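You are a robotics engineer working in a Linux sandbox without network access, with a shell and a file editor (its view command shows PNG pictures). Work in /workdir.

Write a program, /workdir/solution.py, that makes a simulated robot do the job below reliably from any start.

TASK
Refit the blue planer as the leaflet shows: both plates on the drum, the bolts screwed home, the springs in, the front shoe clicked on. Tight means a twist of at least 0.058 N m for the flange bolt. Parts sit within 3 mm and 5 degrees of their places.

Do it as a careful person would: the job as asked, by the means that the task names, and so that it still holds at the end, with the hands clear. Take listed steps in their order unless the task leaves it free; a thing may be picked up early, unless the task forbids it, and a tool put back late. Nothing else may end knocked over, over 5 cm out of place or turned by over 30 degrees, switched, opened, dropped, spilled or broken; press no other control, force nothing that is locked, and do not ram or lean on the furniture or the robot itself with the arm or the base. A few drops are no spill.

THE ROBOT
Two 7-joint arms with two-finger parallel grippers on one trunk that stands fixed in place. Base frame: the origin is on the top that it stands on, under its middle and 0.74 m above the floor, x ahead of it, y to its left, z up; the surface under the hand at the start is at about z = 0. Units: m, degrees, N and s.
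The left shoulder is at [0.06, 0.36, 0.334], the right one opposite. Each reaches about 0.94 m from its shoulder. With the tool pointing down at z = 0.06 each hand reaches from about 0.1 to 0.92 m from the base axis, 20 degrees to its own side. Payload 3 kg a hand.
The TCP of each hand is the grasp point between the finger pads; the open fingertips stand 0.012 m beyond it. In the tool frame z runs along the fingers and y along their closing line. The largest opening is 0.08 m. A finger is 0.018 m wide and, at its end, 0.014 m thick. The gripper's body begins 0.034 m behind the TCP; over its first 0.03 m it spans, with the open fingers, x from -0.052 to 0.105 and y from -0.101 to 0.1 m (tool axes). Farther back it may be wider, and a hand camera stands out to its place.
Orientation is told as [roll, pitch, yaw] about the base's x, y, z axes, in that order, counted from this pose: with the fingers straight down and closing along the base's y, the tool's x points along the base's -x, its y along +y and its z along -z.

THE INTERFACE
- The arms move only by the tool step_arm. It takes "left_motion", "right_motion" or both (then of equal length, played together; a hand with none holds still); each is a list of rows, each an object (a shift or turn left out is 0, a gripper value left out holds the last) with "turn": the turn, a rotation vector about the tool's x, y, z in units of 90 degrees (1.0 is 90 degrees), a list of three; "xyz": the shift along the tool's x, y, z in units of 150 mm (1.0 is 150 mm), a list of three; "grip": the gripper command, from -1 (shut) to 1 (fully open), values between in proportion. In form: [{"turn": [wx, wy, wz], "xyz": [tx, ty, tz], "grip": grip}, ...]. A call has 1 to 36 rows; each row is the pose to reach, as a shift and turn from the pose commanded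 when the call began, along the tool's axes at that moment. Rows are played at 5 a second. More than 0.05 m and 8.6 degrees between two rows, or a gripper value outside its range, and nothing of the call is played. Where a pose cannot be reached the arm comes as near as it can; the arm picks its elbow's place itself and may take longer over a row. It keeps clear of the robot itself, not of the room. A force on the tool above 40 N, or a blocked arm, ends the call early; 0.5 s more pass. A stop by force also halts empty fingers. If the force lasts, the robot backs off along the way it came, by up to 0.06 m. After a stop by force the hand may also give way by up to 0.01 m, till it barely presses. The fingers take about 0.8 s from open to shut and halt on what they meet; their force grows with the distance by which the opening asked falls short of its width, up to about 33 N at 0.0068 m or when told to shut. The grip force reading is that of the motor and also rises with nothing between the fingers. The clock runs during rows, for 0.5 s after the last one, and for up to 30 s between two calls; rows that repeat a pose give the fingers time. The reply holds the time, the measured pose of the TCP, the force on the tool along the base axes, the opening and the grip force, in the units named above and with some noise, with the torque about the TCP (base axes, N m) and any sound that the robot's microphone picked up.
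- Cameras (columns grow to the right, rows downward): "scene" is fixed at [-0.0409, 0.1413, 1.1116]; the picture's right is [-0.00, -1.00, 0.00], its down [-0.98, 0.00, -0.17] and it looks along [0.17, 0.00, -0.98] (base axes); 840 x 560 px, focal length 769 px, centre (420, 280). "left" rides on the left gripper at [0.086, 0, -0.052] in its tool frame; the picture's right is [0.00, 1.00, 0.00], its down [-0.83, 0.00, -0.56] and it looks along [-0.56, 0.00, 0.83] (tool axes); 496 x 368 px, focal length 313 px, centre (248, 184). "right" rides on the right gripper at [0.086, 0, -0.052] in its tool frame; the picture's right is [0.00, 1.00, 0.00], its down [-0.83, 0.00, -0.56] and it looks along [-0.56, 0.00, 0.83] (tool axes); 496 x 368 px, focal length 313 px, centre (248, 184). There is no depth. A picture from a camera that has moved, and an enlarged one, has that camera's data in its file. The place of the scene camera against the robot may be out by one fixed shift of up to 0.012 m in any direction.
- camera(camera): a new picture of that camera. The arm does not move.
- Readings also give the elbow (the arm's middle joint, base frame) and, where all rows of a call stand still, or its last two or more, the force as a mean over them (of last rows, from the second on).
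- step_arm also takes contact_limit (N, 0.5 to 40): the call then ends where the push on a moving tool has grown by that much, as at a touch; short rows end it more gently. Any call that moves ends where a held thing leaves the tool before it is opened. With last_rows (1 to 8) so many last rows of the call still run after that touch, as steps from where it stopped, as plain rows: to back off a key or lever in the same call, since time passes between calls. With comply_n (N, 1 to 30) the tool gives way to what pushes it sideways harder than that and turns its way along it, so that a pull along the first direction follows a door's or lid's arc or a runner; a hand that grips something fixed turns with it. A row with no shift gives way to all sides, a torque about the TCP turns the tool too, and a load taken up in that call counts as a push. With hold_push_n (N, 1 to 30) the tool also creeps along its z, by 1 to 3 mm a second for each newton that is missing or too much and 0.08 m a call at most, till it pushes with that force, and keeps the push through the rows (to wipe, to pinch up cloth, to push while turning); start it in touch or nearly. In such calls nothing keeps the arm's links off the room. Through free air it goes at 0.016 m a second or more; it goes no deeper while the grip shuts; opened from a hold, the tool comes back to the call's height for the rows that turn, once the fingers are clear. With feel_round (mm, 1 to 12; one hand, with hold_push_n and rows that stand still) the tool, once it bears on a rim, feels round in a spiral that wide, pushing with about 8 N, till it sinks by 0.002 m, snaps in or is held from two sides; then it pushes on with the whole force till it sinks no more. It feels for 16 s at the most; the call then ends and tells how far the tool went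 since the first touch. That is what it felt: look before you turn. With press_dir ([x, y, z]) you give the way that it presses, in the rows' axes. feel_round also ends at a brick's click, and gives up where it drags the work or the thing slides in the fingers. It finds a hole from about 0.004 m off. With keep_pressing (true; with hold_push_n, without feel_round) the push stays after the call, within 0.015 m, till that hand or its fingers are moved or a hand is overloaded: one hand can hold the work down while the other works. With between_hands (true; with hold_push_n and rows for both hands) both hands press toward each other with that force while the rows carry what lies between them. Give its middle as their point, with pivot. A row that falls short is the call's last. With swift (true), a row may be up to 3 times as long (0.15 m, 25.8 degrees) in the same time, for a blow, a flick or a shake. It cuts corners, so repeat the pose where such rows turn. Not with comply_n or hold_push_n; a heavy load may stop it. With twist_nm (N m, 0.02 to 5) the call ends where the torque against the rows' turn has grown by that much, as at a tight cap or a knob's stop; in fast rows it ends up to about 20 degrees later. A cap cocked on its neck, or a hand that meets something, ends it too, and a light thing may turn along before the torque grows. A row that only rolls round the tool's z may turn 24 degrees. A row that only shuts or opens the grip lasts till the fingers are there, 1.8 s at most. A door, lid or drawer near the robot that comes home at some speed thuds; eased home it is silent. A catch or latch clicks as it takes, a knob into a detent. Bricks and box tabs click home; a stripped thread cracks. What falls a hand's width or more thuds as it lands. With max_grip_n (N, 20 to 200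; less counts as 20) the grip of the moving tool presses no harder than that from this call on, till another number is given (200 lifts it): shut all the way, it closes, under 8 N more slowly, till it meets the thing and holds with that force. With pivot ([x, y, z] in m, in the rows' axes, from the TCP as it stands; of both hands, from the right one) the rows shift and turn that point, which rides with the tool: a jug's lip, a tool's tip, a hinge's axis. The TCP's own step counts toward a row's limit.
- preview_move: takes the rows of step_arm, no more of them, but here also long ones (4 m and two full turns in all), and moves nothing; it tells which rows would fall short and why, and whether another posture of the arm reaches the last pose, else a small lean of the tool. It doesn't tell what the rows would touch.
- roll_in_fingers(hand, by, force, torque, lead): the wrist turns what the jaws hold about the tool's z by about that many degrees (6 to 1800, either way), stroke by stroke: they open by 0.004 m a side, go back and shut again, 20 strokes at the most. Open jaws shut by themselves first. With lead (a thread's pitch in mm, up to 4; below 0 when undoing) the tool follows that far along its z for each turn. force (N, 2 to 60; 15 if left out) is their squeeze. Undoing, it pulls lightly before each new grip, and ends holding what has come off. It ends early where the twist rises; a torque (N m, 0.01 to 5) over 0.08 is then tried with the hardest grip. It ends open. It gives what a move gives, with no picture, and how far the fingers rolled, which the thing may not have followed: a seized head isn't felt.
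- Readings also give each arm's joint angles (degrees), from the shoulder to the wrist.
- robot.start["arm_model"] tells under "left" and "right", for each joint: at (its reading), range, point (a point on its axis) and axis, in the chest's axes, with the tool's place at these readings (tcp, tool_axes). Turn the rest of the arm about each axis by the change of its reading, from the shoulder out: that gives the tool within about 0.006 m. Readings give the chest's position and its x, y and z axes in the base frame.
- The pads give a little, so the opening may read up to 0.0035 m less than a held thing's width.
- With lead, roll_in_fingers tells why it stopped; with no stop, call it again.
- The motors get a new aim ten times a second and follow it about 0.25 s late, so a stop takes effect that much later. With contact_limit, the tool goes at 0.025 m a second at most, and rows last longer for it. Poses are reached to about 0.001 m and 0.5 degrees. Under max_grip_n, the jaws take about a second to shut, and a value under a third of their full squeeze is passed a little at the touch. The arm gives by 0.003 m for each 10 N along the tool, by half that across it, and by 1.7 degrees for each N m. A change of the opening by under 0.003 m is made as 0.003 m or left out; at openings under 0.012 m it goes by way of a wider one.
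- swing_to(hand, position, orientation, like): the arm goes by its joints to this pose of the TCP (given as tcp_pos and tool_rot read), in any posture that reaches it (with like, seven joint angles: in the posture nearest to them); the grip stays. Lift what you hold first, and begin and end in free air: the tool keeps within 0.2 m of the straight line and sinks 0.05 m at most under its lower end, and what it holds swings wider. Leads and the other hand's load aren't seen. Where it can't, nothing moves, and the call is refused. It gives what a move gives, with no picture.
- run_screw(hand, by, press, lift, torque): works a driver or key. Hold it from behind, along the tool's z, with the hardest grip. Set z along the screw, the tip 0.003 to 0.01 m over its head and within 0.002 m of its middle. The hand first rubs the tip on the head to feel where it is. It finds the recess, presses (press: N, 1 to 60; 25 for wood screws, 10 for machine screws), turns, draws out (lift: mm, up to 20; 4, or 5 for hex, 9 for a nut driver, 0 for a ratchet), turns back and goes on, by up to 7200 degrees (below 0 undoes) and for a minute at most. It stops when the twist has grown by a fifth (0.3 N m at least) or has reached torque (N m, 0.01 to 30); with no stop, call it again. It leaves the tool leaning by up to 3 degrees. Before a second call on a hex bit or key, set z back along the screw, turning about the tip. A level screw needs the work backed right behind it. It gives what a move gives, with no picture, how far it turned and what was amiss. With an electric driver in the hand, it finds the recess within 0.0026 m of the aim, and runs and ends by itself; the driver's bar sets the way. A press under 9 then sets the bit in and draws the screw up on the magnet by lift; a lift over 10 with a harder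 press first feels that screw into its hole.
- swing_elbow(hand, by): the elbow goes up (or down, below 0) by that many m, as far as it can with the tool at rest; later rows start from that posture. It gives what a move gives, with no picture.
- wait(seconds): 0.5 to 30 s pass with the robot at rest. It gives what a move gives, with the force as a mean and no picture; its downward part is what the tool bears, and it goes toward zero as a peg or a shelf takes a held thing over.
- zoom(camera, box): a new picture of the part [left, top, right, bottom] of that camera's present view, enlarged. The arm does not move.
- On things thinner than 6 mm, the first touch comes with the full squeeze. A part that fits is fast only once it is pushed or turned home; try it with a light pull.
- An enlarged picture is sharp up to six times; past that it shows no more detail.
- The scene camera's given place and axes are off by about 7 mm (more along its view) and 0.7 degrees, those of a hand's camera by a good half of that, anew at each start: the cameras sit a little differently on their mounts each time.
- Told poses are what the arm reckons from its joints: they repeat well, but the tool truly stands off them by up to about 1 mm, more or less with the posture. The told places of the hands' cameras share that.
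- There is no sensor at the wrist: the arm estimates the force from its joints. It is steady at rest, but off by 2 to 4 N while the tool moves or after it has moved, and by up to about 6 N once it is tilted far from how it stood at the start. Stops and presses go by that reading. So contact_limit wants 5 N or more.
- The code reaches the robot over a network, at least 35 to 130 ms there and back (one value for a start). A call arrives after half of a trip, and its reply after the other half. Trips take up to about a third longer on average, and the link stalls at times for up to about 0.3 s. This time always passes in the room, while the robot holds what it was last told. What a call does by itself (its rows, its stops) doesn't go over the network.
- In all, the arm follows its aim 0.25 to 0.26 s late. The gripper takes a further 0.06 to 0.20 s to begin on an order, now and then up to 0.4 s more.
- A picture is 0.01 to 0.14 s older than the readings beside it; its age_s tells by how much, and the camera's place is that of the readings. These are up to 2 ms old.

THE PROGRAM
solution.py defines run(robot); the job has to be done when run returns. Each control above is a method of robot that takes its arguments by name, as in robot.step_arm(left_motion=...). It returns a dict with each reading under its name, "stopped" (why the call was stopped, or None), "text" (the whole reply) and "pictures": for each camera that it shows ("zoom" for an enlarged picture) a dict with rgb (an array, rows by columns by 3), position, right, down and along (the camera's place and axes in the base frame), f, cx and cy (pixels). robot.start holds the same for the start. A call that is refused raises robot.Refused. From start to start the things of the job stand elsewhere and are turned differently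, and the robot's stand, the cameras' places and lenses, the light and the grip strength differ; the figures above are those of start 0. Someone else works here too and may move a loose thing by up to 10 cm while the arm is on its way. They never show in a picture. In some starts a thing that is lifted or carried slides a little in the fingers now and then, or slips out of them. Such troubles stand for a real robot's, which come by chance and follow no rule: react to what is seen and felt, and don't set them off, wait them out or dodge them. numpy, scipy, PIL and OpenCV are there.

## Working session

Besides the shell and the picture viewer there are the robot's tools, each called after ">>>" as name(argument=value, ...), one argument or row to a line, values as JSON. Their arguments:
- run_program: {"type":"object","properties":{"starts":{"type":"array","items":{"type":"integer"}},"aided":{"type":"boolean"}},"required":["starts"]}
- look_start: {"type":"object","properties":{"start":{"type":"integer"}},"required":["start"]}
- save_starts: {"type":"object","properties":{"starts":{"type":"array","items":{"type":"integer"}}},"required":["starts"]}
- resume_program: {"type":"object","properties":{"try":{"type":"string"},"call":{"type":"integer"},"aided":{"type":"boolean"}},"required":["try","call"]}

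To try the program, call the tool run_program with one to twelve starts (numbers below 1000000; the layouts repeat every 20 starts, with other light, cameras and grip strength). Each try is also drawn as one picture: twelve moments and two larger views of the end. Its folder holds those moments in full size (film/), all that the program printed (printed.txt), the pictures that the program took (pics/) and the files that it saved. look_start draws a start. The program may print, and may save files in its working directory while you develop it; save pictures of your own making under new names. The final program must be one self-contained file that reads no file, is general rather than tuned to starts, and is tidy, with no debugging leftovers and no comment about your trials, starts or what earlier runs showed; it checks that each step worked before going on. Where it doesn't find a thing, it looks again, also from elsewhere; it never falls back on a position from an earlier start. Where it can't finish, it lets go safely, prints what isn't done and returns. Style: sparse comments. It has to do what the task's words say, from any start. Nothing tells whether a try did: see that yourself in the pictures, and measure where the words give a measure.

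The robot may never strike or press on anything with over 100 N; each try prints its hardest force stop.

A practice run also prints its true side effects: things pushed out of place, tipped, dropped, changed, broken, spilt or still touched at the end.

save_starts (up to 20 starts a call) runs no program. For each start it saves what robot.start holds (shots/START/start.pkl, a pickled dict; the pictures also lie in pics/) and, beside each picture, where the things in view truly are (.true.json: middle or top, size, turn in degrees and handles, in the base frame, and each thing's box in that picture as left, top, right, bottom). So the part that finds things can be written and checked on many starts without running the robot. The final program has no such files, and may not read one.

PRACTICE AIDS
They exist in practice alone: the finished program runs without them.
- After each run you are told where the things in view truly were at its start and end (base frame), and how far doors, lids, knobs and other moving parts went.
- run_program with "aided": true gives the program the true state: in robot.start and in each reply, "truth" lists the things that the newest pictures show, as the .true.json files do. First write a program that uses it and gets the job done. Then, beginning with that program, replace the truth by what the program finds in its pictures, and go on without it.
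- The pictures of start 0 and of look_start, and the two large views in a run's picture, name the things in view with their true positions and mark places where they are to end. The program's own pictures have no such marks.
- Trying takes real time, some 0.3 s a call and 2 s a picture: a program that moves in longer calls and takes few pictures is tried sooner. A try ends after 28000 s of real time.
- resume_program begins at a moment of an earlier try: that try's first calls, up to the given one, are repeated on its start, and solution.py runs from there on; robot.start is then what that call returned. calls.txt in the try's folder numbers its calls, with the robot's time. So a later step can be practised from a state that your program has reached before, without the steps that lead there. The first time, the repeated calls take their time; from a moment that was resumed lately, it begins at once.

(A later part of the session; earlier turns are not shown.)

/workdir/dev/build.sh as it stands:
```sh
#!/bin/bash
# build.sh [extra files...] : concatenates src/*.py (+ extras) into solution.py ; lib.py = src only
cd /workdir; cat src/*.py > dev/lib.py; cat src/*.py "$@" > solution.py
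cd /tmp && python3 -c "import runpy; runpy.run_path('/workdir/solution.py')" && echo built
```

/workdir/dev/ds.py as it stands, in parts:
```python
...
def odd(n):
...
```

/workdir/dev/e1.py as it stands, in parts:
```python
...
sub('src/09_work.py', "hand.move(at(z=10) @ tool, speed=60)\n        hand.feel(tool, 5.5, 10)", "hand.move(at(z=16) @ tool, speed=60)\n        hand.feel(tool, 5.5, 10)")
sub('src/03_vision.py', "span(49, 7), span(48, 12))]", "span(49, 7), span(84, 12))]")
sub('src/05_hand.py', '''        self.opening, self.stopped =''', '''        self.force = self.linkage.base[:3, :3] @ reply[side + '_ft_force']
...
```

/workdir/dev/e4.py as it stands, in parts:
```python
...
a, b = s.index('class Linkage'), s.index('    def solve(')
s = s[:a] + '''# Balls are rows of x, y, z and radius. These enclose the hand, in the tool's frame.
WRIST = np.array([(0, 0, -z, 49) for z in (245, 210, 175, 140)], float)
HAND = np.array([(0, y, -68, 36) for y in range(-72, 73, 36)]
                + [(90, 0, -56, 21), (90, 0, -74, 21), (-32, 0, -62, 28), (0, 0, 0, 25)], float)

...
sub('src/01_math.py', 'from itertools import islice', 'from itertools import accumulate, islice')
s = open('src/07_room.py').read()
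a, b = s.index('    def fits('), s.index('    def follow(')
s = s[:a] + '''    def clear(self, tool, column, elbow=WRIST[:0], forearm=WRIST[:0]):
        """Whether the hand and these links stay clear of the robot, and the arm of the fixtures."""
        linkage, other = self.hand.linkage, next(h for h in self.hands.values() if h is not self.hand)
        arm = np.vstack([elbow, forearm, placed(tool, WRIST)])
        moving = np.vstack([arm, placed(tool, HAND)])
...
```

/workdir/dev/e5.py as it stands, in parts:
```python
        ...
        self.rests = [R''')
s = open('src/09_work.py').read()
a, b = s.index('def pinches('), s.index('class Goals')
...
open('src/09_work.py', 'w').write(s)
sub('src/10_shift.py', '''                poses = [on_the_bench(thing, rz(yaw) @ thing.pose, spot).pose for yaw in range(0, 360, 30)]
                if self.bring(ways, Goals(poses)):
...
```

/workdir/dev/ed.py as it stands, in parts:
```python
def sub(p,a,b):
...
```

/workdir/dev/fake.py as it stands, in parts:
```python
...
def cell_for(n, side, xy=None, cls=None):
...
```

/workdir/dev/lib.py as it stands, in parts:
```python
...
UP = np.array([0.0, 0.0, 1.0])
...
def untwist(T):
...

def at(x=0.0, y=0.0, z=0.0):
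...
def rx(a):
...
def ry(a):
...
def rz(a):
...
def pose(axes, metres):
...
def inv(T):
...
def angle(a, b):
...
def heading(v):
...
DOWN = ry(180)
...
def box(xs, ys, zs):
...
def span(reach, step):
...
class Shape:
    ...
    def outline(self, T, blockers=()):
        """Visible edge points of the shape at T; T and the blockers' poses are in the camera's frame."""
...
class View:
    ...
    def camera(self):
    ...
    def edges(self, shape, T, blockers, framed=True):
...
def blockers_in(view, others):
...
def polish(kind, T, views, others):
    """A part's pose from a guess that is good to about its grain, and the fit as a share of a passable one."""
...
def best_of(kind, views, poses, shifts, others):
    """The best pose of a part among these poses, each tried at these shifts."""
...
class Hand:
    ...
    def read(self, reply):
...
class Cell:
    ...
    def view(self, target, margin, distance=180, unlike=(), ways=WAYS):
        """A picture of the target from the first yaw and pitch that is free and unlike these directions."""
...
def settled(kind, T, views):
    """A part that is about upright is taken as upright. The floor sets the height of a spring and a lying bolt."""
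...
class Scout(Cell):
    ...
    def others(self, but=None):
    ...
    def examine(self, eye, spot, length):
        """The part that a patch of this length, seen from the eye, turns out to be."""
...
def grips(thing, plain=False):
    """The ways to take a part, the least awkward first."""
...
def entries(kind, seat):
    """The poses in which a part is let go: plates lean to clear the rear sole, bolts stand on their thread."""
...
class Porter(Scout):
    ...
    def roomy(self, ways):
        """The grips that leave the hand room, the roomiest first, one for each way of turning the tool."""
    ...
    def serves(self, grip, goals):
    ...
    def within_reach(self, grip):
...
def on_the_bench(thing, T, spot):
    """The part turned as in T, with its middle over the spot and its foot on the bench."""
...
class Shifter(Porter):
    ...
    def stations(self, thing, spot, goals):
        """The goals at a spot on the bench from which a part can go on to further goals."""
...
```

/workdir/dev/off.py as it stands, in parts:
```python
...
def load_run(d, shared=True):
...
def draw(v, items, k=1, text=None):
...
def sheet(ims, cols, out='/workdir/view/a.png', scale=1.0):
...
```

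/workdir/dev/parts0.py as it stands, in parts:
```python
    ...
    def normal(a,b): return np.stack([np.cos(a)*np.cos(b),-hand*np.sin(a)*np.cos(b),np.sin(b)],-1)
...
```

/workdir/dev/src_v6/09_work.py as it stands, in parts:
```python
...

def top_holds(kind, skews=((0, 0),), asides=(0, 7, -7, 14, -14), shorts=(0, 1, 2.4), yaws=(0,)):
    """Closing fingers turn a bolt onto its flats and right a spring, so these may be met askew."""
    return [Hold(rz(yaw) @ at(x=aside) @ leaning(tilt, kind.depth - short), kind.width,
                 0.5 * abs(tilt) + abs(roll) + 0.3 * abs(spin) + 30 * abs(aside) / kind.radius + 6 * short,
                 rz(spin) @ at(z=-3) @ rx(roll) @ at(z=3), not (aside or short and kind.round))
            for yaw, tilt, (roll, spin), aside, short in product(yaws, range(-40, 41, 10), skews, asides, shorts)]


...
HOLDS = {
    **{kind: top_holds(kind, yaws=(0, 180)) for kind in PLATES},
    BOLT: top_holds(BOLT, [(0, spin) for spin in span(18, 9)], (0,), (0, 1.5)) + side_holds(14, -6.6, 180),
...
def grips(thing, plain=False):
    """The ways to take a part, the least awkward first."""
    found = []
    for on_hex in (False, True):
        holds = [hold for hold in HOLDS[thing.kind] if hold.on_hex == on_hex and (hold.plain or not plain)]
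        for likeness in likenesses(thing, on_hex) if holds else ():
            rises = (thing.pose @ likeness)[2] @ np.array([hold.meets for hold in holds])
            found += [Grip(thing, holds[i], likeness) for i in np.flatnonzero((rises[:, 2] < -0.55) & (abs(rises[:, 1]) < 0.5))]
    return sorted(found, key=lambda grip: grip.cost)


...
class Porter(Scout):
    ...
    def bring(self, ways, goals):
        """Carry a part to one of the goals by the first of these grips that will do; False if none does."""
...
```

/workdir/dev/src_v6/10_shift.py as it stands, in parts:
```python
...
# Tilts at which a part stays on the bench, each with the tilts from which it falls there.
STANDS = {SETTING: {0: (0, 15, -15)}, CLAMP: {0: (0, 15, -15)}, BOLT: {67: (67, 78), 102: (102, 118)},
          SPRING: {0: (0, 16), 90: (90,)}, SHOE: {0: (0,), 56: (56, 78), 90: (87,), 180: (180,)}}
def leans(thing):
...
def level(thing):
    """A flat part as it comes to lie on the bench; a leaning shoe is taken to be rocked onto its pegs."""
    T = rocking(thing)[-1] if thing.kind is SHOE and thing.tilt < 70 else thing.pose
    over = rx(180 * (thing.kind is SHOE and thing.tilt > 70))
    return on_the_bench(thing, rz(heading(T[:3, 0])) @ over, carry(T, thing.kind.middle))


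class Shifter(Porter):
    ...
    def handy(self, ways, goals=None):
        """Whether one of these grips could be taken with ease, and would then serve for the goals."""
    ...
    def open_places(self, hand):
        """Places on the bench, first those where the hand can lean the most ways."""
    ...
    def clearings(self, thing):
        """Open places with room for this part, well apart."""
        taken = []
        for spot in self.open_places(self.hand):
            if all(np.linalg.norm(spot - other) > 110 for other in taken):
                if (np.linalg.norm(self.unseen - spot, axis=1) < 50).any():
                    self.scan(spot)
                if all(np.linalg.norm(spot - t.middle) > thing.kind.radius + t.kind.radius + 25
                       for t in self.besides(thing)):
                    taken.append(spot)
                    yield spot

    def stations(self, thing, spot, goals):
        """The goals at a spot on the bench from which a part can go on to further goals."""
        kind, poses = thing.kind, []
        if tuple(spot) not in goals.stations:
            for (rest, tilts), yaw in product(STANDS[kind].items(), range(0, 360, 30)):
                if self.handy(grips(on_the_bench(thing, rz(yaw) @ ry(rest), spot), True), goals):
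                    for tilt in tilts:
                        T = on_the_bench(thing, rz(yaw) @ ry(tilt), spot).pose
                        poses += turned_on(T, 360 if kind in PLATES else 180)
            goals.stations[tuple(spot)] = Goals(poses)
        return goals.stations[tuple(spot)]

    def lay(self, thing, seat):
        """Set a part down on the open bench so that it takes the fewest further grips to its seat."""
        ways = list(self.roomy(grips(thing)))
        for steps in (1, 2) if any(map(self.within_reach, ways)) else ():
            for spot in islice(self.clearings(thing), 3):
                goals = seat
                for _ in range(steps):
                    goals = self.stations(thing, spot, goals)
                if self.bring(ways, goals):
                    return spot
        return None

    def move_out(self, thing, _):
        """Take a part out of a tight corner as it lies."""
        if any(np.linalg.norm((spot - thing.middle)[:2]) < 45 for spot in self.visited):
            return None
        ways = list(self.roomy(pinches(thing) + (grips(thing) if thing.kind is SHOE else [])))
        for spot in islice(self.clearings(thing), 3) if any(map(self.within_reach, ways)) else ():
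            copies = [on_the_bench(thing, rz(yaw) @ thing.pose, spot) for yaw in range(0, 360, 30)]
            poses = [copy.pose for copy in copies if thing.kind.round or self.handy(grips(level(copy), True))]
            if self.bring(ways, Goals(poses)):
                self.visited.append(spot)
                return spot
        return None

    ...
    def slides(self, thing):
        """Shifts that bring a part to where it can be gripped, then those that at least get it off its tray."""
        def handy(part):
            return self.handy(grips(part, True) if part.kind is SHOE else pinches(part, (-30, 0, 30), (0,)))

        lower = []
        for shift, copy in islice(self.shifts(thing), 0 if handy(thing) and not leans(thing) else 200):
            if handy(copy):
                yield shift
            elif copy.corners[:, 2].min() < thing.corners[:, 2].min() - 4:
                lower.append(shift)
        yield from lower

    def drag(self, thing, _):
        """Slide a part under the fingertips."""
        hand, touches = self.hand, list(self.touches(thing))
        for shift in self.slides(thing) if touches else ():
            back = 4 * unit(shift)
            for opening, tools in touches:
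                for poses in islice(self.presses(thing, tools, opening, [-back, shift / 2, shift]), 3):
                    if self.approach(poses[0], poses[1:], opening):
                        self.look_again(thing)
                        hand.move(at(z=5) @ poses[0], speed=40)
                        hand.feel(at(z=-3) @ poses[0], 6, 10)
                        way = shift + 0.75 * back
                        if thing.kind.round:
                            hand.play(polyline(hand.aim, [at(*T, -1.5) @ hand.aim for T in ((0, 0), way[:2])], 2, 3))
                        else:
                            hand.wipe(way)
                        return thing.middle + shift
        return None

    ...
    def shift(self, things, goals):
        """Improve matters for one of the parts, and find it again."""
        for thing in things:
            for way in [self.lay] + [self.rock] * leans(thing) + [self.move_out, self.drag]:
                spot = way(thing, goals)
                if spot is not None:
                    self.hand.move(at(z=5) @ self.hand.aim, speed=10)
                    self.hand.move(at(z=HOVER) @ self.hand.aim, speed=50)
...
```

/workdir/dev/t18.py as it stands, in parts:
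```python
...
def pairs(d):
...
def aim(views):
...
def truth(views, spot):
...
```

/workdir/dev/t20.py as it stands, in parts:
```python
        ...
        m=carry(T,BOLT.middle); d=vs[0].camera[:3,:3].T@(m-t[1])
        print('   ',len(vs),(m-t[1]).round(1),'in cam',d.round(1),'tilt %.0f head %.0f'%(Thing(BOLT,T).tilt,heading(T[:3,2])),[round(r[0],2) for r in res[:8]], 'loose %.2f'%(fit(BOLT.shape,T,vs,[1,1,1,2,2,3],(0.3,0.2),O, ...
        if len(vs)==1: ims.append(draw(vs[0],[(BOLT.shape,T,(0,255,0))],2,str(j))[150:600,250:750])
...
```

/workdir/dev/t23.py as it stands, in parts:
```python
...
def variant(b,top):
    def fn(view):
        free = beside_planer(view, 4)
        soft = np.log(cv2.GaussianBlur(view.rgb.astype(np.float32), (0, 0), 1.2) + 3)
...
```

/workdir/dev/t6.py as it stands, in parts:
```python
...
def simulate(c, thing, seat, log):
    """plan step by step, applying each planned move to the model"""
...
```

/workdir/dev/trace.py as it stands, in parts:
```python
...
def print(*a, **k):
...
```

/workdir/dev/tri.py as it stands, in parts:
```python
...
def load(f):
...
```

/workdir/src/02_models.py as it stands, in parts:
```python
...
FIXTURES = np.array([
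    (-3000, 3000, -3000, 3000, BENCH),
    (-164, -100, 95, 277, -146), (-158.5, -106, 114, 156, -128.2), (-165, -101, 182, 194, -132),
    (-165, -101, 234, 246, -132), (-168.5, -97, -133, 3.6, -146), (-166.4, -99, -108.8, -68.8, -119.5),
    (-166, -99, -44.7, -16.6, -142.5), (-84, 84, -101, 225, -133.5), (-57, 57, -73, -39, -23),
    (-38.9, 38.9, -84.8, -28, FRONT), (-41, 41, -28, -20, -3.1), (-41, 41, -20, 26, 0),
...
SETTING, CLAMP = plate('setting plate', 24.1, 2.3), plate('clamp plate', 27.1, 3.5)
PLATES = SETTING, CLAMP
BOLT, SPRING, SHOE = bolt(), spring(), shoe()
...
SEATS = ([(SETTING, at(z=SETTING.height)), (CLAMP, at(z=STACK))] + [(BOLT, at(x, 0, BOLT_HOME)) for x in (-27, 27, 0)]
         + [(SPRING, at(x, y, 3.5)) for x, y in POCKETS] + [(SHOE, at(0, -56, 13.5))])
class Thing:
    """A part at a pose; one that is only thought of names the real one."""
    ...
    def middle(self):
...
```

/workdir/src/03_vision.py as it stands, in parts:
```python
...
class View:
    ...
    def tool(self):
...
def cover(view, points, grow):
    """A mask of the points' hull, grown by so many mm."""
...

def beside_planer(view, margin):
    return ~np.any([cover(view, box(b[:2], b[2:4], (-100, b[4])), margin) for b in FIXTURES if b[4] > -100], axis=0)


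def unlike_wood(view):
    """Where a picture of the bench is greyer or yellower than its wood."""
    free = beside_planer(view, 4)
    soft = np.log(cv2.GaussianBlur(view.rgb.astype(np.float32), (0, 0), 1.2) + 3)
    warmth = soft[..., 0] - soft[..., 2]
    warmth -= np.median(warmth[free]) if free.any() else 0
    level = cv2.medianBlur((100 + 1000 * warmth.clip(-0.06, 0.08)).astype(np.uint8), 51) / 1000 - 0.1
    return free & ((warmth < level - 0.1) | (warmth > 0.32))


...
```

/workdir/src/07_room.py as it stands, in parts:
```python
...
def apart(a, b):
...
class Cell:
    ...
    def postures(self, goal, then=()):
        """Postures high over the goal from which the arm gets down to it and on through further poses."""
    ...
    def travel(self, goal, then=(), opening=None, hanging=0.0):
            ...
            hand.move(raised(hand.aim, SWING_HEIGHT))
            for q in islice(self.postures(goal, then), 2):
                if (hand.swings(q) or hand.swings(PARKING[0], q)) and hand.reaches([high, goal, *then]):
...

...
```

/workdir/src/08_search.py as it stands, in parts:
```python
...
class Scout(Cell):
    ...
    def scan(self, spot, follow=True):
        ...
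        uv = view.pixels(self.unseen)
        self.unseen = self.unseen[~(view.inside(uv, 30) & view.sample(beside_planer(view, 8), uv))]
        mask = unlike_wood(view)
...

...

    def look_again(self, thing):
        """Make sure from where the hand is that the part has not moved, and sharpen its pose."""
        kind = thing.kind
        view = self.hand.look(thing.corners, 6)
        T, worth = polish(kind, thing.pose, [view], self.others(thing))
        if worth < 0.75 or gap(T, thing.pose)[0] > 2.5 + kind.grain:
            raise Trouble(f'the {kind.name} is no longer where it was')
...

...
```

```bash
cd /workdir && PYTHONPATH=dev python3 - <<'E'
from ed import sub
sub('src/03_vision.py', '''def beside_planer(view, margin):
    return ~np.any([cover(view, box(b[:2], b[2:4], (-100, b[4])), margin) for b in FIXTURES if b[4] > -100], axis=0)
''', '''def uncovered(view, margin, height=-100):
    """Where no fixture over this height shows; the default leaves out just the planer."""
    return ~np.any([cover(view, box(b[:2], b[2:4], (height, b[4])), margin) for b in FIXTURES if b[4] > height], axis=0)
''')
sub('src/03_vision.py', '''    """Where a picture of the bench is greyer or yellower than its wood."""
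    free = beside_planer(view, 4)
    soft = np.log(cv2.GaussianBlur(view.rgb.astype(np.float32), (0, 0), 1.2) + 3)
    warmth = soft[..., 0] - soft[..., 2]
    warmth -= np.median(warmth[free]) if free.any() else 0
    level = cv2.medianBlur((100 + 1000 * warmth.clip(-0.06, 0.08)).astype(np.uint8), 51) / 1000 - 0.1
    return free & ((warmth < level - 0.1) | (warmth > 0.32))
''', '''    """Where a picture of the bench is greyer or yellower than its wood, or glares."""
    free = uncovered(view, 4)
    soft = np.log(cv2.GaussianBlur(view.rgb.astype(np.float32), (0, 0), 1.2) + 3)
    tone = soft - (np.median(soft[free], axis=0) if free.any() else 0)
    warmth = soft[..., 0] - soft[..., 2]
    warmth -= np.median(warmth[free]) if free.any() else 0
    level = cv2.medianBlur((100 + 1000 * warmth.clip(-0.06, 0.08)).astype(np.uint8), 51) / 1000 - 0.1
    glare = (tone[..., 1] > 0.3) & (soft[..., 1] > math.log(228)) & uncovered(view, 4, -133.7)
    return free & ((warmth < level - 0.1) | (warmth > 0.32) | glare)
''')
sub('src/08_search.py', 'beside_planer(view, 8)', 'uncovered(view, 8)')
E
sed -i 's/beside_planer/uncovered/g' dev/t22.py dev/t23.py; dev/build.sh; cd dev; python3 t22.py | cut -c1-100 | grep -v " 7[0-9][0-9]\. -135"; cat > t24.py <<'E'
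from fake import *
c=cell_for(0,'right',cls=Fitter)
for kind,y,z,seat in ((SETTING,240,-129.7,SEATS[0][1]),(CLAMP,188,-128.5,SEATS[1][1])):
    t=Thing(kind,at(-133,y,z)); c.things=[t]+([Thing(CLAMP,at(-133,188,-128.5))] if kind is SETTING else [Thing(*SEATS[0])])
    goals=entries(kind,seat)
    for g in c.roomy(grips(t)):
        r=untwist(g.tool@DOWN).round(1)
        if abs(r[5])<90: print(kind.name,r,'cost %.1f'%g.cost,'open',g.opening,'serves',c.serves(g,goals),'reach',c.within_reach(g))
E
python3 t24.py; grep -n preview ../runs/049_start0/trace.txt | head -3 | cut -c1-150
```

```text
built
726
unlike_wood parts 568 missed 0 false 19
false 053_start0/pics/483_zoom.png [  50.  -32. -135.] 12
false 053_start12/pics/258_zoom.png [-135.  -82. -135.] 23
false 053_start12/pics/258_zoom.png [-121.  -96. -135.] 23
false 053_start8/pics/594_zoom.png [  50.  -32. -135.] 11
setting plate [-133.  240. -122.    0.   -0.    0.] cost 0.0 open 31.1 serves True reach False
setting plate [-133.6  240.  -120.6    0.   -10.     0. ] cost 8.0 open 31.1 serves True reach False
setting plate [-132.4  240.  -120.6    0.    10.     0. ] cost 8.0 open 31.1 serves True reach False
setting plate [-134.2  240.  -119.6    0.   -20.     0. ] cost 16.0 open 31.1 serves True reach False
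setting plate [-131.8  240.  -119.6    0.    20.     0. ] cost 16.0 open 31.1 serves True reach True
setting plate [-131.3  240.  -119.1    0.    30.     0. ] cost 24.0 open 31.1 serves True reach False
setting plate [-134.7  240.  -119.1    0.   -30.     0. ] cost 24.0 open 31.1 serves False reach False
setting plate [-137.8  240.  -119.     0.    40.     0. ] cost 37.1 open 31.1 serves True reach False
clamp plate [-133.  188. -122.    0.   -0.    0.] cost 0.0 open 32.6 serves True reach True
clamp plate [-133.6  188.  -120.6    0.   -10.     0. ] cost 8.0 open 32.6 serves True reach True
clamp plate [-132.4  188.  -120.6    0.    10.     0. ] cost 8.0 open 32.6 serves True reach True
clamp plate [-134.2  188.  -119.6    0.   -20.     0. ] cost 16.0 open 32.6 serves True reach False
clamp plate [-131.8  188.  -119.6    0.    20.     0. ] cost 16.0 open 32.6 serves True reach False
clamp plate [-134.7  188.  -119.1    0.   -30.     0. ] cost 24.0 open 32.6 serves False reach False
clamp plate [-145.3  188.  -119.1    0.    30.     0. ] cost 34.0 open 31.1 serves True reach False
16:  148    preview 3 [-131.75  239.97 -121.48] right hand would fall short: row 3 (row 3: the arm would meet the robot's body; short by 0.011 m and 0
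100:  564    preview 4 [ -48.56  379.34 -138.42] right hand would fall short: row 3, 4 (row 3: the arm would meet the robot's body; short by 0.028 m a
101:  564    preview 4 [ -48.56  379.34 -138.42] right hand would fall short: row 3, 4 (row 3: the arm would meet the robot's body; short by 0.029 m a
```

```bash
cd /workdir/dev; cat t6.py; cat > t25.py <<'E'
from t19 import *
ps=pairs('053_start0'); out=[]
for j,scan,views in ps:
    spot=aim(views)
    if np.linalg.norm(spot[:2]-(20,-250))<25:
        t=truth(views,spot)
        if t and t[0] is BOLT and len(out)<9:
            c=cell_for(0,'right',cls=Fitter); c.pair=lambda *a: views
            T,w=best_of(BOLT,views,[at(*t[1])@R for R in BOLT.rests],box(span(3,1.3),span(3,1.3),span(3,1.3)),c.others())
            r=settled(BOLT,T,views); out.append((j,views[0].hand.side,r.pose)); print(j,views[0].hand.side,r.middle.round(1),'tilt %.0f head %.0f'%(r.tilt,heading(r.pose[:3,2])),'%.2f'%w,flush=True)
pickle.dump(out,open('/tmp/bolts.pkl','wb'))
E
python3 t25.py
```

```text
# offline planning on the drop dataset: t6.py [kind] 
from fake import *
from ds import cases, odd, KINDS
import sys
SETTLE = []
class Done(Exception): pass
def simulate(c, thing, seat, log):
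    """plan step by step, applying each planned move to the model"""
    kind = thing.kind
    for step in range(5):
        goals = entries(kind, seat); t0 = time.time(); got = {}
        def approach(tool, then, opening):
            f = sys._getframe(1); got.update(stack=f.f_back.f_code.co_name, name=f.f_code.co_name, tool=tool, loc=dict(f.f_locals)); raise Done
        c.approach = approach
        try: c.bring(c.roomy(grips(thing)), goals); c.shift([thing], goals)
        except NoWay: log.append('NOWAY[%.0f]' % (time.time() - t0)); return False
        except Done: pass
        L, lean = got['loc'], angle(got['tool'][:3, 2], -UP) * np.sign(got['tool'][2, 0])
        if got['name'] == 'bring':
            tool, _ = next(c.settings(thing, L['grip'].hold, L['goals']))
            part = Thing(kind, tool @ L['grip'].hold.held)
            txt = '%+.0f>%+.0f' % (lean, angle(tool[:3, 2], -UP) * np.sign(tool[2, 0]))
            if L['goals'].seated: log.append('seat %s o%.1f[%.0f]' % (txt, L['grip'].opening - L['grip'].hold.width, time.time() - t0)); return True
            rest = next((r for r, ts in STANDS[kind].items() if any(abs(abs(t) - part.tilt) < 1 for t in ts)), part.tilt * (kind not in PLATES))
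            if kind is SHOE and rest == part.tilt and 65 < rest < 115: rest = 180
            z = part.pose[:3, 2]; yaw = heading(z) if 1 < part.tilt < 179 and kind not in PLATES else heading(part.pose[:3, 0])
            new = Thing(kind, on_the_bench(thing, rz(yaw) @ ry(rest), part.middle).pose)
            if not kind.round and SETTLE: new = Thing(kind, SETTLE[0](kind, at(z=1) @ part.pose, []))
            if L['grip'].hold.least <= 2 or 'move_out' in got['stack']: c.visited.append(part.middle)
            log.append('%s %s t%d@%d,%d[%.0f]' % ('lay' if got['stack'] == 'lay' else 'out w%.0f' % L['grip'].hold.width, txt, part.tilt, *part.middle[:2], time.time() - t0) + '>%d' % new.tilt)
        else:
            new = Thing(kind, (L['copy'] if 'copy' in L else c.shifted(thing, L['shift'])).pose); log.append('%s %s[%.0f]' % (got['name'], L.get('shift', np.zeros(3))[:2], time.time() - t0))
        c.things = [t for t in c.things if t is not thing] + [new]; thing = new
    return False
def put(kind, tilt, yaw, xy):
    t = Thing(kind, rz(yaw) @ (rx(42) if tilt == 42 else ry(tilt)))
    p = np.array([*xy, 0.])
    t.pose = at(*(p - t.middle)[:2], floors(p).max() - t.corners[:, 2].min()) @ t.pose
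    return t
def trial(n, kind, tilt, yaw, xy):
    k = [i for i, (q, s) in enumerate(SEATS) if q is kind][-1]
    for side in (['left', 'right'] if kind in (SPRING, SHOE) else ['right', 'left']):
        c = cell_for(n, side, cls=Fitter); c.unseen = np.zeros((0, 3)); thing = put(kind, tilt, yaw, xy)
        c.things = [thing] + [Thing(q, s) for q, s in SEATS[:k]] + [Thing(SHOE, at(-133, -89, -111.2))] * (kind is not SHOE and xy != (-130, -57))
        log = []; ok = simulate(c, thing, SEATS[k][1], log)
        print('%2d %-6s t%3d y%4d %-12s %-5s' % (n, kind.name[-6:], tilt, yaw, xy, side), ' | '.join(log), flush=True)
        if ok: return True
if __name__ == '__main__':
    rng = np.random.default_rng(int(sys.argv[2]) if len(sys.argv) > 2 else 0)
    T = dict(bolt=[(BOLT, t, xy) for t, xy in ((180, (-184, 80)), (180, (-119, 64)), (102, (-107, 15)), (180, (-140, 15)), (180, (-225, 149)), (67, (56, -169)), (102, (-96, 92)), (102, (-130, 60)), (102, (-190, 150)), (67, (-120, 170)))],
             spring=[(SPRING, t, xy) for t, xy in ((90, (-72, -47)), (90, (-195, -17)), (90, (-18, -297)), (90, (148, -60)), (90, (221, -214)), (90, (-112, 56)), (0, (-78, -45)), (0, (-67, -41)), (90, (-37, -259)), (0, (-130, -57)), (90, (-130, -57)))],
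             other=[(SHOE, 180, (-119, -182)), (SHOE, 180, (-30, -170)), (SHOE, 56, (-119, -182)), (SHOE, 42, (-119, -182)), (SETTING, 0, (-18, 54)), (CLAMP, 0, (-135, 50)), (SETTING, 0, (-190, 200)), (CLAMP, 0, (-20, 100))])
    for kind, tilt, xy in T[sys.argv[1]]:
        trial(int(rng.integers(20)), kind, tilt, int(rng.integers(360)) if xy != (-130, -57) else 0, xy)
140 right [  21.1 -248.7 -144.6] tilt 102 head -95 1.53
212 right [  21.1 -248.7 -144.6] tilt 102 head -95 1.52
218 right [  21.2 -251.7 -144.5] tilt 109 head -97 1.52
270 left [  22.1 -252.3 -144.6] tilt 109 head -98 1.45
276 left [  20.1 -251.3 -144.5] tilt 109 head 52 1.45
280 left [  21.3 -249.1 -146. ] tilt 68 head 94 1.31
284 left [  20.4 -248.6 -146. ] tilt 68 head 120 1.40
288 left [  20.7 -248.6 -146. ] tilt 68 head 120 1.40
292 left [  20.3 -249.4 -146. ] tilt 68 head 120 1.40
```

```bash
cd /workdir/dev; cat > t26.py <<'E'
from t6 import *
B=pickle.load(open('/tmp/bolts.pkl','rb'))
seat=SEATS[4][1]
for j,side,T in [B[i] for i in map(int,sys.argv[1:])]:
    c=cell_for(0,side,cls=Fitter); c.unseen=np.zeros((0,3)); t=Thing(BOLT,T)
    c.things=[t]+[Thing(q,s) for q,s in SEATS[:4]]
    goals=entries(BOLT,seat)
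    gs=list(c.roomy(grips(t)))
    sv=[g for g in gs if c.serves(g,goals)]
    print(j,side,'tilt %.0f head %.0f'%(t.tilt,heading(T[:3,2])),'roomy',len(gs),'serve',len(sv),'reach all',sum(map(c.within_reach,gs)),'serve+reach',[(untwist(g.tool@DOWN)[3:].round().tolist(),g.hold.width) for g in sv if c.within_reach(g)][:4])
    print('   serving leans', sorted({round(angle(g.tool[:3,2],-UP)) for g in sv}))
    st=c.stations(t,np.array([20,-250,-152.]),goals)
    print('   stations',sorted({(round(Thing(BOLT,P).tilt),round(heading(P[:3,2]))) for P in st.poses}))
    log=[]; simulate(c,t,seat,log); print('  ',' | '.join(log),flush=True)
E
python3 t26.py 0 2 > /tmp/a.txt & python3 t26.py 4 5 6 > /tmp/b.txt; wait; cat /tmp/a.txt /tmp/b.txt
```

```text
140 right tilt 102 head -95 roomy 16 serve 0 reach all 3 serve+reach []
   serving leans []
   stations [(67, 90), (78, 90)]
   lay +23>+7 t117@-50,380[23]>101 | lay -27>-3 t78@-50,380[10]>67 | lay -12>-12 t67@-50,380[9]>67 | lay -12>-12 t67@-50,380[9]>67 | lay -12>-12 t67@-50,380[9]>67
218 right tilt 109 head -97 roomy 16 serve 0 reach all 4 serve+reach []
   serving leans []
   stations [(67, 90), (78, 90)]
   out w14 +20>+20 t109@20,-249[27]>109 | NOWAY[41]
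276 left tilt 109 head 52 roomy 8 serve 0 reach all 8 serve+reach []
   serving leans []
   stations [(67, 60), (67, 90), (67, 120), (78, 60), (78, 90), (78, 120)]
   lay -24>+7 t78@20,-250[5]>67 | seat -27>+40 o7.0[0]
280 left tilt 68 head 94 roomy 18 serve 0 reach all 11 serve+reach []
   serving leans []
   stations [(67, 60), (67, 90), (67, 120), (78, 60), (78, 90), (78, 120)]
   lay -8>-7 t67@20,-250[5]>67 | seat -27>+40 o7.0[0]
284 left tilt 68 head 120 roomy 17 serve 0 reach all 11 serve+reach []
   serving leans []
   stations [(67, 60), (67, 90), (67, 120), (78, 60), (78, 90), (78, 120)]
   lay -8>-7 t67@20,-250[5]>67 | seat -27>+40 o7.0[0]
```

```bash
cd /workdir && PYTHONPATH=dev python3 - <<'E'
from ed import sub
sub('src/07_room.py', "for q in islice(self.postures(goal, then), 2):", "for q in self.postures(goal, then):")
sub('src/09_work.py', "in product(yaws, range(-40, 41, 10), skews, asides, shorts)]", "in product(yaws, span(40, step), skews, asides, shorts)]")
sub('src/09_work.py', "shorts=(0, 1, 2.4), yaws=(0,)):", "shorts=(0, 1, 2.4), yaws=(0,), step=10):")
sub('src/09_work.py', "top_holds(kind, yaws=(0, 180)) for kind in PLATES", "top_holds(kind, yaws=(0, 180), step=5) for kind in PLATES")
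sub('src/09_work.py', '''    """The ways to take a part, the least awkward first."""
    found = []
    for on_hex in (False, True):''', '''    """The ways to take a part, the least awkward first; plain ones leave a margin and suit any spin."""
    found = []
    for on_hex in (False,) if plain and thing.lying else (False, True):''')
sub('src/10_shift.py', "BOLT: {67: (67, 78), 102: (102, 118)},", "BOLT: {0: (0,), 69: (68, 78), 108: (102, 118)},")
sub('src/10_shift.py', '''        for steps in (1, 2) if any(map(self.within_reach, ways)) else ():
            for spot in islice(self.clearings(thing), 3):
                goals = seat
                for _ in range(steps):
                    goals = self.stations(thing, spot, goals)
                if self.bring(ways, goals):
                    return spot
        return None
''', '''        for steps in (1, 2, 3) if any(map(self.within_reach, ways)) else ():
            for spot in islice(self.clearings(thing), 3):
                if self.bring(ways, self.stations(thing, spot, seat, steps)):
                    self.visited.append(spot)
                    return spot
        return None
''')
sub('src/10_shift.py', '''    def stations(self, thing, spot, goals):
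        """The goals at a spot on the bench from which a part can go on to further goals."""
        kind, poses = thing.kind, []
''', '''    def stations(self, thing, spot, goals, steps):
        """The goals at a spot on the bench from which a part gets to further goals in so many steps."""
        kind, poses = thing.kind, []
''')
sub('src/10_shift.py', '''        return goals.stations[tuple(spot)]
''', '''        found = goals.stations[tuple(spot)]
        return self.stations(thing, spot, found, steps - 1) if steps > 1 else found
''')
sub('src/10_shift.py', '''        """Open places with room for this part, well apart."""
        taken = []
        for spot in self.open_places(self.hand):
            if all(np.linalg.norm(spot - other) > 110 for other in taken):''', '''        """Open places with room for this part, well apart and not yet tried often."""
        taken = []
        for spot in self.open_places(self.hand):
            if all(np.linalg.norm(spot - other) > 110 for other in taken) and sum(s is spot for s in self.visited) < 4:''')
sub('src/10_shift.py', '''    def move_out(self, thing, _):
        """Take a part out of a tight corner as it lies."""
''', '''    def move_out(self, thing, seat):
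        """Take a part out of a tight corner as it lies."""
''')
sub('src/10_shift.py', '''            poses = [copy.pose for copy in copies if thing.kind.round or self.handy(grips(level(copy), True))]
''', '''            if thing.kind.round:
                poses = [c.pose for c in copies if self.handy(grips(c, True), self.stations(thing, spot, seat, 3))]
            else:
                poses = [c.pose for c in copies if self.handy(grips(level(c), True))]
''')
sub('src/10_shift.py', "for way in [self.lay] + [self.rock] * leans(thing) + [self.move_out, self.drag]:",
 "for way in [self.lay] + [self.rock, self.drag] * leans(thing) + [self.move_out, self.drag]:")
sub('src/08_search.py', '''        T, worth = polish(kind, thing.pose, [view], self.others(thing))
        if worth''', '''        seen = inv(view.camera) @ thing.pose
        shown = view.edges(kind.shape, seen, blockers_in(view, self.others(thing)))[0]
        if len(shown) < 0.3 * len(kind.shape.outline(seen)):
            return
        T, worth = polish(kind, thing.pose, [view], self.others(thing))
        if worth''')
sub('src/08_search.py', '"""Make sure from where the hand is that the part has not moved, and sharpen its pose."""',
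 '"""Make sure that the part has not moved and sharpen its pose, if it shows from where the hand is."""')
E
dev/build.sh; cd dev; python3 - <<'E'
from t18 import *
vs=load_run('/workdir/runs/053_start12',shared=False)
a=[v for v in vs if 'look_again' in v.tag][-1]
vs=load_run('/workdir/runs/053_start18',shared=False)
b=[v for v in vs if 'look_again' in v.tag and abs(v.camera[1,3]+200)<60]
print(len(b))
i=vs.index(b[-1])
sheet([draw(a,[],1,'12')]+[draw(v,[],1,v.tag[9:30]) for v in vs[i-3:i+2]],3,scale=0.8)
E
cd ..; dev/tr.sh 053_start18 425 780 200 | grep -v "^ *[0-9]* scan" | head -40
```

```text
built
4
 426 insert [2s] 
 431 inspect -> spring@[-22.6 -55.8 -3.4] yaw 121 tilt 0 err [-0.2 -0. 1.5] tilt 0 [2.03] [1s] 
 433 lay [2s] 
 433 move_out [1s] 
 450 look_again (spring@[-132.6 -62.3 -137.5] yaw 120 tilt 0 err [-0.3 -0.2 0.4] tilt 0) [1.69, 1.91]  
 454 stop: row 4 (h): touche now lies on the row at [-127.85 -53.28 -117.29] F [-0.3 1.3 1.2] o 0.0
 455 stop: row 3 (h): touche now lies on the row at [-127.95 -53.18 -117.29] F [1.5 0.4 0.5] o 0.0
 460 drag -> [-172.6 -62.3 -137.5] [8s] 
 473 examine -> spring@[-179.5 -61.9 -144.6] yaw -176 tilt 87 err [0.8 -0.7 1.3] tilt 90 [1.96, 0.65, 1.97] [17s] 
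 571 look_again (spring@[-179.3 -62.1 -144.6] yaw -170 tilt 87 err [1. -0.8 1.3] tilt 90) [1.6, 1.85]  
 577 pick (grip spring@[-179.3 -62.1 -144.6] yaw -170 tilt 87 err [1. 0.1 -31.7] tilt 91 tool [-185.5 -61.6 -134.8 -40.9 1.1 172.4] w 14 o 18.0)  
 588 stop: row 9 (h): touche now lies on the row at [-44.23 -183.35 -134.88] F [2.6 0.61 1.3] o 12.2
 592 set_down  
 592 lay -> [-50. -180. -152.] [86s] 
 606 examine -> spring@[-50. -181.3 -145.] yaw 57 tilt 91 err [-2. -0.4 0.8] tilt 90 [1.56, 0.66, 1.59] [22s] 
 644 look_again (spring@[-49.5 -180.6 -145.] yaw 58 tilt 90 err [-1.5 0.3 0.8] tilt 90) [1.3, 1.5]  
 650 pick (grip spring@[-49.5 -180.6 -145.] yaw 58 tilt 90 err [-1.5 0.3 -32.2] tilt 89 tool [-45.1 -184.5 -135.6 32.8 -9.6 144.1] w 14 o 21.0)  
 664 set_down  
 664 lay -> [-50. -180. -152.] [1s] 
 680 examine -> spring@[-48.9 -182.8 -143.5] yaw 2 tilt 0 err [-0.9 0.1 0.3] tilt 0 [1.96] [4s] 
 688 look_again (spring@[-48.9 -182.8 -143.5] yaw 2 tilt 0 err [74. 20.3 0.3] tilt 0) RAISED Trouble the spring is no longer where it was [0.0]
 688 pick (grip spring@[-48.9 -182.8 -143.5] yaw 2 tilt 0 err [74. 20.3 0.3] tilt 0 tool [-48.9 -182.8 -130. 0. -0. 19.8] w 14 o 21.0) RAISED Trouble the spring is no longer where it was [0.0]
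 688 PRINT Setback: the spring is no longer where it was.
 691 recover ()  
 705 examine -> front shoe@[-144.8 -141.5 -134.] yaw 6 tilt 51 err [-0.7 0.6 -0.2] tilt 51 [0.49, 1.19, 0.23] [23s] 
 742 examine -> spring@[-124. -202.5 -143.5] yaw 1 tilt 0 err [-1.1 0.6 0.3] tilt 0 [2.02] [3s] 
 749 look_again (spring@[-124. -202.7 -143.5] yaw 1 tilt 0 err [-1.1 0.4 0.3] tilt 0) [1.95, 2.01]  
 755 pick (grip spring@[-124. -202.7 -143.5] yaw 1 tilt 0 err [-1.1 -0.6 -31.7] tilt 0 tool [-124. -202.5 -130. 0. 0. -43.7] w 14 o 21.0)  
 759 in_hand -> [0. -0.1 3.6 0.2 0.6 59.3] [1s] slid [-0. -0.1 -1.4 0.2 0.6 59.3]
 762 in_hand -> [0.1 -0.1 3.5 0.2 0.6 58.3] [1s] slid [0. -0. -0. 0. 0. -1.]
 766 stop: row 7 (h): touche now lies on the row at [22.02 -55.6 8.46] F [-1.1 0.4 -0.] o 12.8
 767 stop: row 2 (h): touche now lies on the row at [22.02 -55.7 8.46] F [-0.71 2.1 0.1] o 12.8
 770 insert [2s] 
 775 inspect -> spring@[22. -55.3 -3.7] yaw -0 tilt 0 err [-0.5 -0.5 1.2] tilt 0 [2.11] [1s] 
 777 lay  
 777 rock  
```

View /workdir/view/a.png

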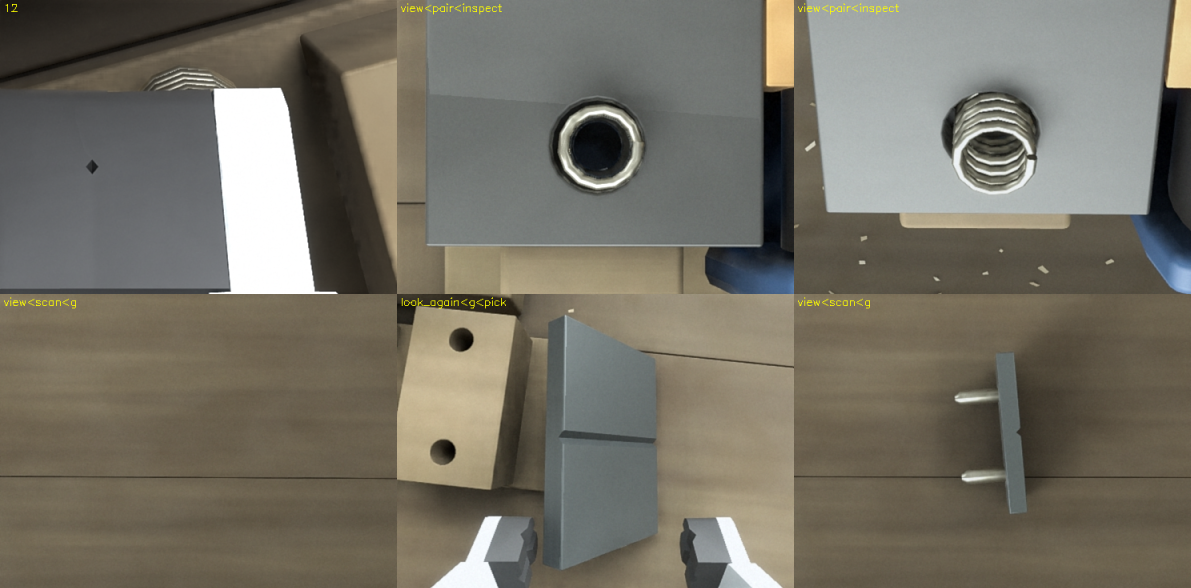

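```bash
cd /workdir && PYTHONPATH=dev python3 - <<'E'
from ed import sub
sub('src/10_shift.py', "over = rx(180 * (thing.kind is SHOE and thing.tilt > 70))", "over = rx(180 * (thing.kind is SHOE and thing.tilt > 110))")
sub('src/10_shift.py', '''        lower = []
        for shift, copy in islice''', '''        if thing.kind is SHOE and abs(thing.pose[2, 1]) > 0.95:
            # A shoe on its long edge is tipped toward its pegs.
            yield -20 * thing.pose[:3, 2]
        lower = []
        for shift, copy in islice''')
E
dev/build.sh; cd dev; cat > t27.py <<'E'
# recorded shoe poses at the start of each layout -> /tmp/shoes.pkl
from t19 import *
out={}
for d in ['053_start8','053_start18','053_start12','053_start17','053_start13','049_start0','049_start7','049_start16','049_start6']:
    for j,scan,views in pairs(d):
        spot=aim(views); t=truth(views,spot)
        if t and t[0] is SHOE and np.linalg.norm(t[1]-spot)<30:
            n=int(d.split('start')[1]); c=cell_for(n,'left',cls=Fitter); c.pair=lambda *a: views
            r=c.examine(scan.camera[:3,3],np.r_[spot[:2],-135],90)
            if r: print(d,r.middle.round(1),round(r.tilt),round(heading(r.pose[:3,0])),flush=True); out[n]=r.pose; break
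pickle.dump(out,open('/workdir/dev/shoes.pkl','wb'))
E
python3 t27.py; cat > t28.py <<'E'
from t6 import *
S=pickle.load(open('shoes.pkl','rb'))
for n in map(int,sys.argv[1:]):
    c=cell_for(n,'left',cls=Fitter); c.unseen=np.zeros((0,3)); t=Thing(SHOE,S[n]); c.things=[t]+[Thing(q,s) for q,s in SEATS[:7]]
    log=[]; simulate(c,t,SEATS[7][1],log); print(n,' | '.join(log),flush=True)
E
python3 t28.py 8 18 12 17 > /tmp/a.txt & python3 t28.py 13 0 7 16 6 > /tmp/b.txt; wait; cat /tmp/a.txt /tmp/b.txt
```

```text
built
053_start8 [-123.5 -159.2 -138.1] 42 9
053_start18 [-144.9 -141.5 -133.9] 51 6
053_start17 [-134.9 -153.8 -135.6] 0 158
049_start0 [-137.1 -175.4 -137.5] 42 6
049_start7 [-137.5 -179.  -138.3] 42 3
049_start16 [-137.8 -158.9 -138.1] 42 44
8 drag [  0. -12.][1] | seat -0>-0 o7.0[0]
18 drag [-24. -24.][1] | seat -0>-0 o7.0[0]Traceback (most recent call last):
  File "/workdir/dev/t28.py", line 4, in <module>
    c=cell_for(n,'left',cls=Fitter); c.unseen=np.zeros((0,3)); t=Thing(SHOE,S[n]); c.things=[t]+[Thing(q,s) for q,s in SEATS[:7]]
                                                                            ~^^^
KeyError: 13
Traceback (most recent call last):
  File "/workdir/dev/t28.py", line 4, in <module>
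    c=cell_for(n,'left',cls=Fitter); c.unseen=np.zeros((0,3)); t=Thing(SHOE,S[n]); c.things=[t]+[Thing(q,s) for q,s in SEATS[:7]]
                                                                            ~^^^
KeyError: 12
```

```bash
cd /workdir/dev; python3 - <<'E'
s=open('t6.py').read()
s=s.replace("new = Thing(kind, on_the_bench(thing, rz(yaw) @ ry(rest), part.middle).pose)","""if kind is BOLT: rest = {69: RNG.choice([67, 68]), 108: RNG.choice([102, 109])}.get(rest, rest)
            new = Thing(kind, on_the_bench(thing, rz(yaw + RNG.normal() * 4 * kind.round) @ ry(rest) @ rz(RNG.uniform(0, 60) * kind.round), part.middle).pose)""")
s=s.replace("SETTLE = []","SETTLE = []; RNG = np.random.default_rng(1)")
s=s.replace("if L['grip'].hold.least <= 2 or 'move_out' in got['stack']: c.visited.append(part.middle)","c.visited.append(sys.modules[__name__].SPOT)")
s=s.replace("f = sys._getframe(1); got.update","f = sys._getframe(1); globals()['SPOT'] = f.f_back.f_locals.get('spot'); got.update")
s=s.replace("for step in range(5):","for step in range(6):")
open('t6.py','w').write(s)
E
cat > t26.py <<'E'
from t6 import *
seat=SEATS[4][1]
B=pickle.load(open('/tmp/bolts.pkl','rb'))
cases=[(0,s,T) for j,s,T in B[::2]]+[(0,'right',on_the_bench(Thing(BOLT,np.eye(4)),rz(-152)@ry(102),np.array([-186,174,0.])).pose)]
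for n,side,T in [cases[i] for i in map(int,sys.argv[1:])]:
    c=cell_for(0,side,cls=Fitter); c.unseen=np.zeros((0,3)); t=Thing(BOLT,T)
    c.things=[t]+[Thing(q,s) for q,s in SEATS[:4]]
    log=[]; simulate(c,t,seat,log); print(side,'tilt %.0f head %.0f'%(t.tilt,heading(T[:3,2])),' | '.join(log),flush=True)
E
timeout 560 python3 t26.py 5 0 1 > /tmp/a.txt & timeout 560 python3 t26.py 2 3 4 > /tmp/b.txt; wait; cat /tmp/a.txt /tmp/b.txt
```

```text
right tilt 102 head -152 out w14 +30>+30 t101@-50,379[58]>108 | lay -29>+2 t78@-50,380[19]>68 | lay -8>-8 t68@-50,380[17]>67 | lay -12>-13 t68@-50,380[19]>67 | lay -12>-13 t68@160,-40[21]>68 | seat +28>-40 o7.0[1]
right tilt 102 head -95 lay +23>+7 t117@-50,380[41]>101 | lay -27>-3 t78@-50,380[17]>68 | lay -8>-8 t68@-50,380[16]>67 | lay -12>-13 t68@-50,380[15]>68 | lay -8>-8 t68@160,-40[20]>68 | seat +28>-40 o4.0[1]
right tilt 109 head -97 out w14 -20>-20 t109@-50,380[67]>109 | lay +4>-27 t78@-50,380[56]>67 | lay -3>+32 t101@-50,380[31]>101 | lay -27>-3 t78@-50,380[15]>67 | lay -12>-13 t68@160,-40[17]>67 | seat +27>-40 o7.0[1]
left tilt 109 head 52 lay -24>+7 t78@20,-250[4]>67 | seat -27>+40 o7.0[0]
left tilt 68 head 120 lay -8>-8 t68@20,-250[5]>68 | lay -8>-8 t68@20,-250[4]>67 | lay -12>-13 t68@20,-250[4]>67 | lay -12>-13 t68@20,-250[4]>68 | seat -28>+40 o7.0[0]
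left tilt 68 head 120 lay -8>-8 t68@20,-250[5]>67 | lay -12>-13 t68@20,-250[4]>68 | lay -8>-8 t68@20,-250[4]>67 | seat -27>+40 o7.0[0]
```

```bash
cd /workdir && PYTHONPATH=dev python3 - <<'E'
from ed import sub
sub('src/10_shift.py', '''                if self.handy(grips(on_the_bench(thing, rz(yaw) @ ry(rest), spot), True), goals):
''', '''                copy = on_the_bench(thing, rz(yaw) @ ry(rest), spot)
                if not (copy.lying and goals.seated) and self.handy(grips(copy, True), goals):
''')
E
dev/build.sh; cd dev; cat > t29.py <<'E'
from t6 import *
n,side=int(sys.argv[1]),sys.argv[2]
c=cell_for(n,side,cls=Fitter); c.unseen=np.zeros((0,3)); t=Thing(BOLT,at(-186,174,-140)); c.things=[t]+[Thing(q,s) for q,s in SEATS[:4]]
goals=entries(BOLT,SEATS[4][1])
for spot in islice(c.clearings(t),3):
    for k in (1,2,3):
        t0=time.time(); st=c.stations(t,spot,goals,k); d={}
        for P in st.poses: d.setdefault(round(Thing(BOLT,P).tilt),set()).add(round(heading(P[:3,2] if Thing(BOLT,P).tilt>1 else P[:3,0])))
        print(n,side,spot[:2],k,{a:(sorted(b) if len(b)<12 else 'all') for a,b in d.items() if a in (0,68,102)},'%.0fs'%(time.time()-t0),flush=True)
E
python3 t29.py 0 right > /tmp/a.txt & python3 t29.py 0 left > /tmp/b.txt; wait; cat /tmp/a.txt /tmp/b.txt
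```

```text
built
0 right [  20. -250.] 1 {} 10s
0 right [  20. -250.] 2 {} 10s
0 right [  20. -250.] 3 {} 9s
0 right [-50. 380.] 1 {0: 'all'} 0s
0 right [-50. 380.] 2 {0: 'all'} 6s
0 right [-50. 380.] 3 {0: 'all'} 5s
0 right [ 160. -180.] 1 {0: 'all'} 1s
0 right [ 160. -180.] 2 {0: 'all'} 4s
0 right [ 160. -180.] 3 {0: 'all'} 3s
0 left [  20. -250.] 1 {0: 'all'} 1s
0 left [  20. -250.] 2 {0: 'all', 68: [60, 90]} 3s
0 left [  20. -250.] 3 {0: 'all', 68: [-120, -90, -60, 60, 90, 120], 102: [60, 90, 120]} 2s
0 left [ 160. -180.] 1 {0: 'all'} 0s
0 left [ 160. -180.] 2 {0: 'all', 68: [60]} 4s
0 left [ 160. -180.] 3 {0: 'all', 68: [-90, -60, 60, 90, 120, 150], 102: [60]} 3s
0 left [160. -40.] 1 {0: 'all'} 1s
0 left [160. -40.] 2 {0: 'all', 68: [-60]} 3s
0 left [160. -40.] 3 {0: 'all', 68: [-60]} 3s
```

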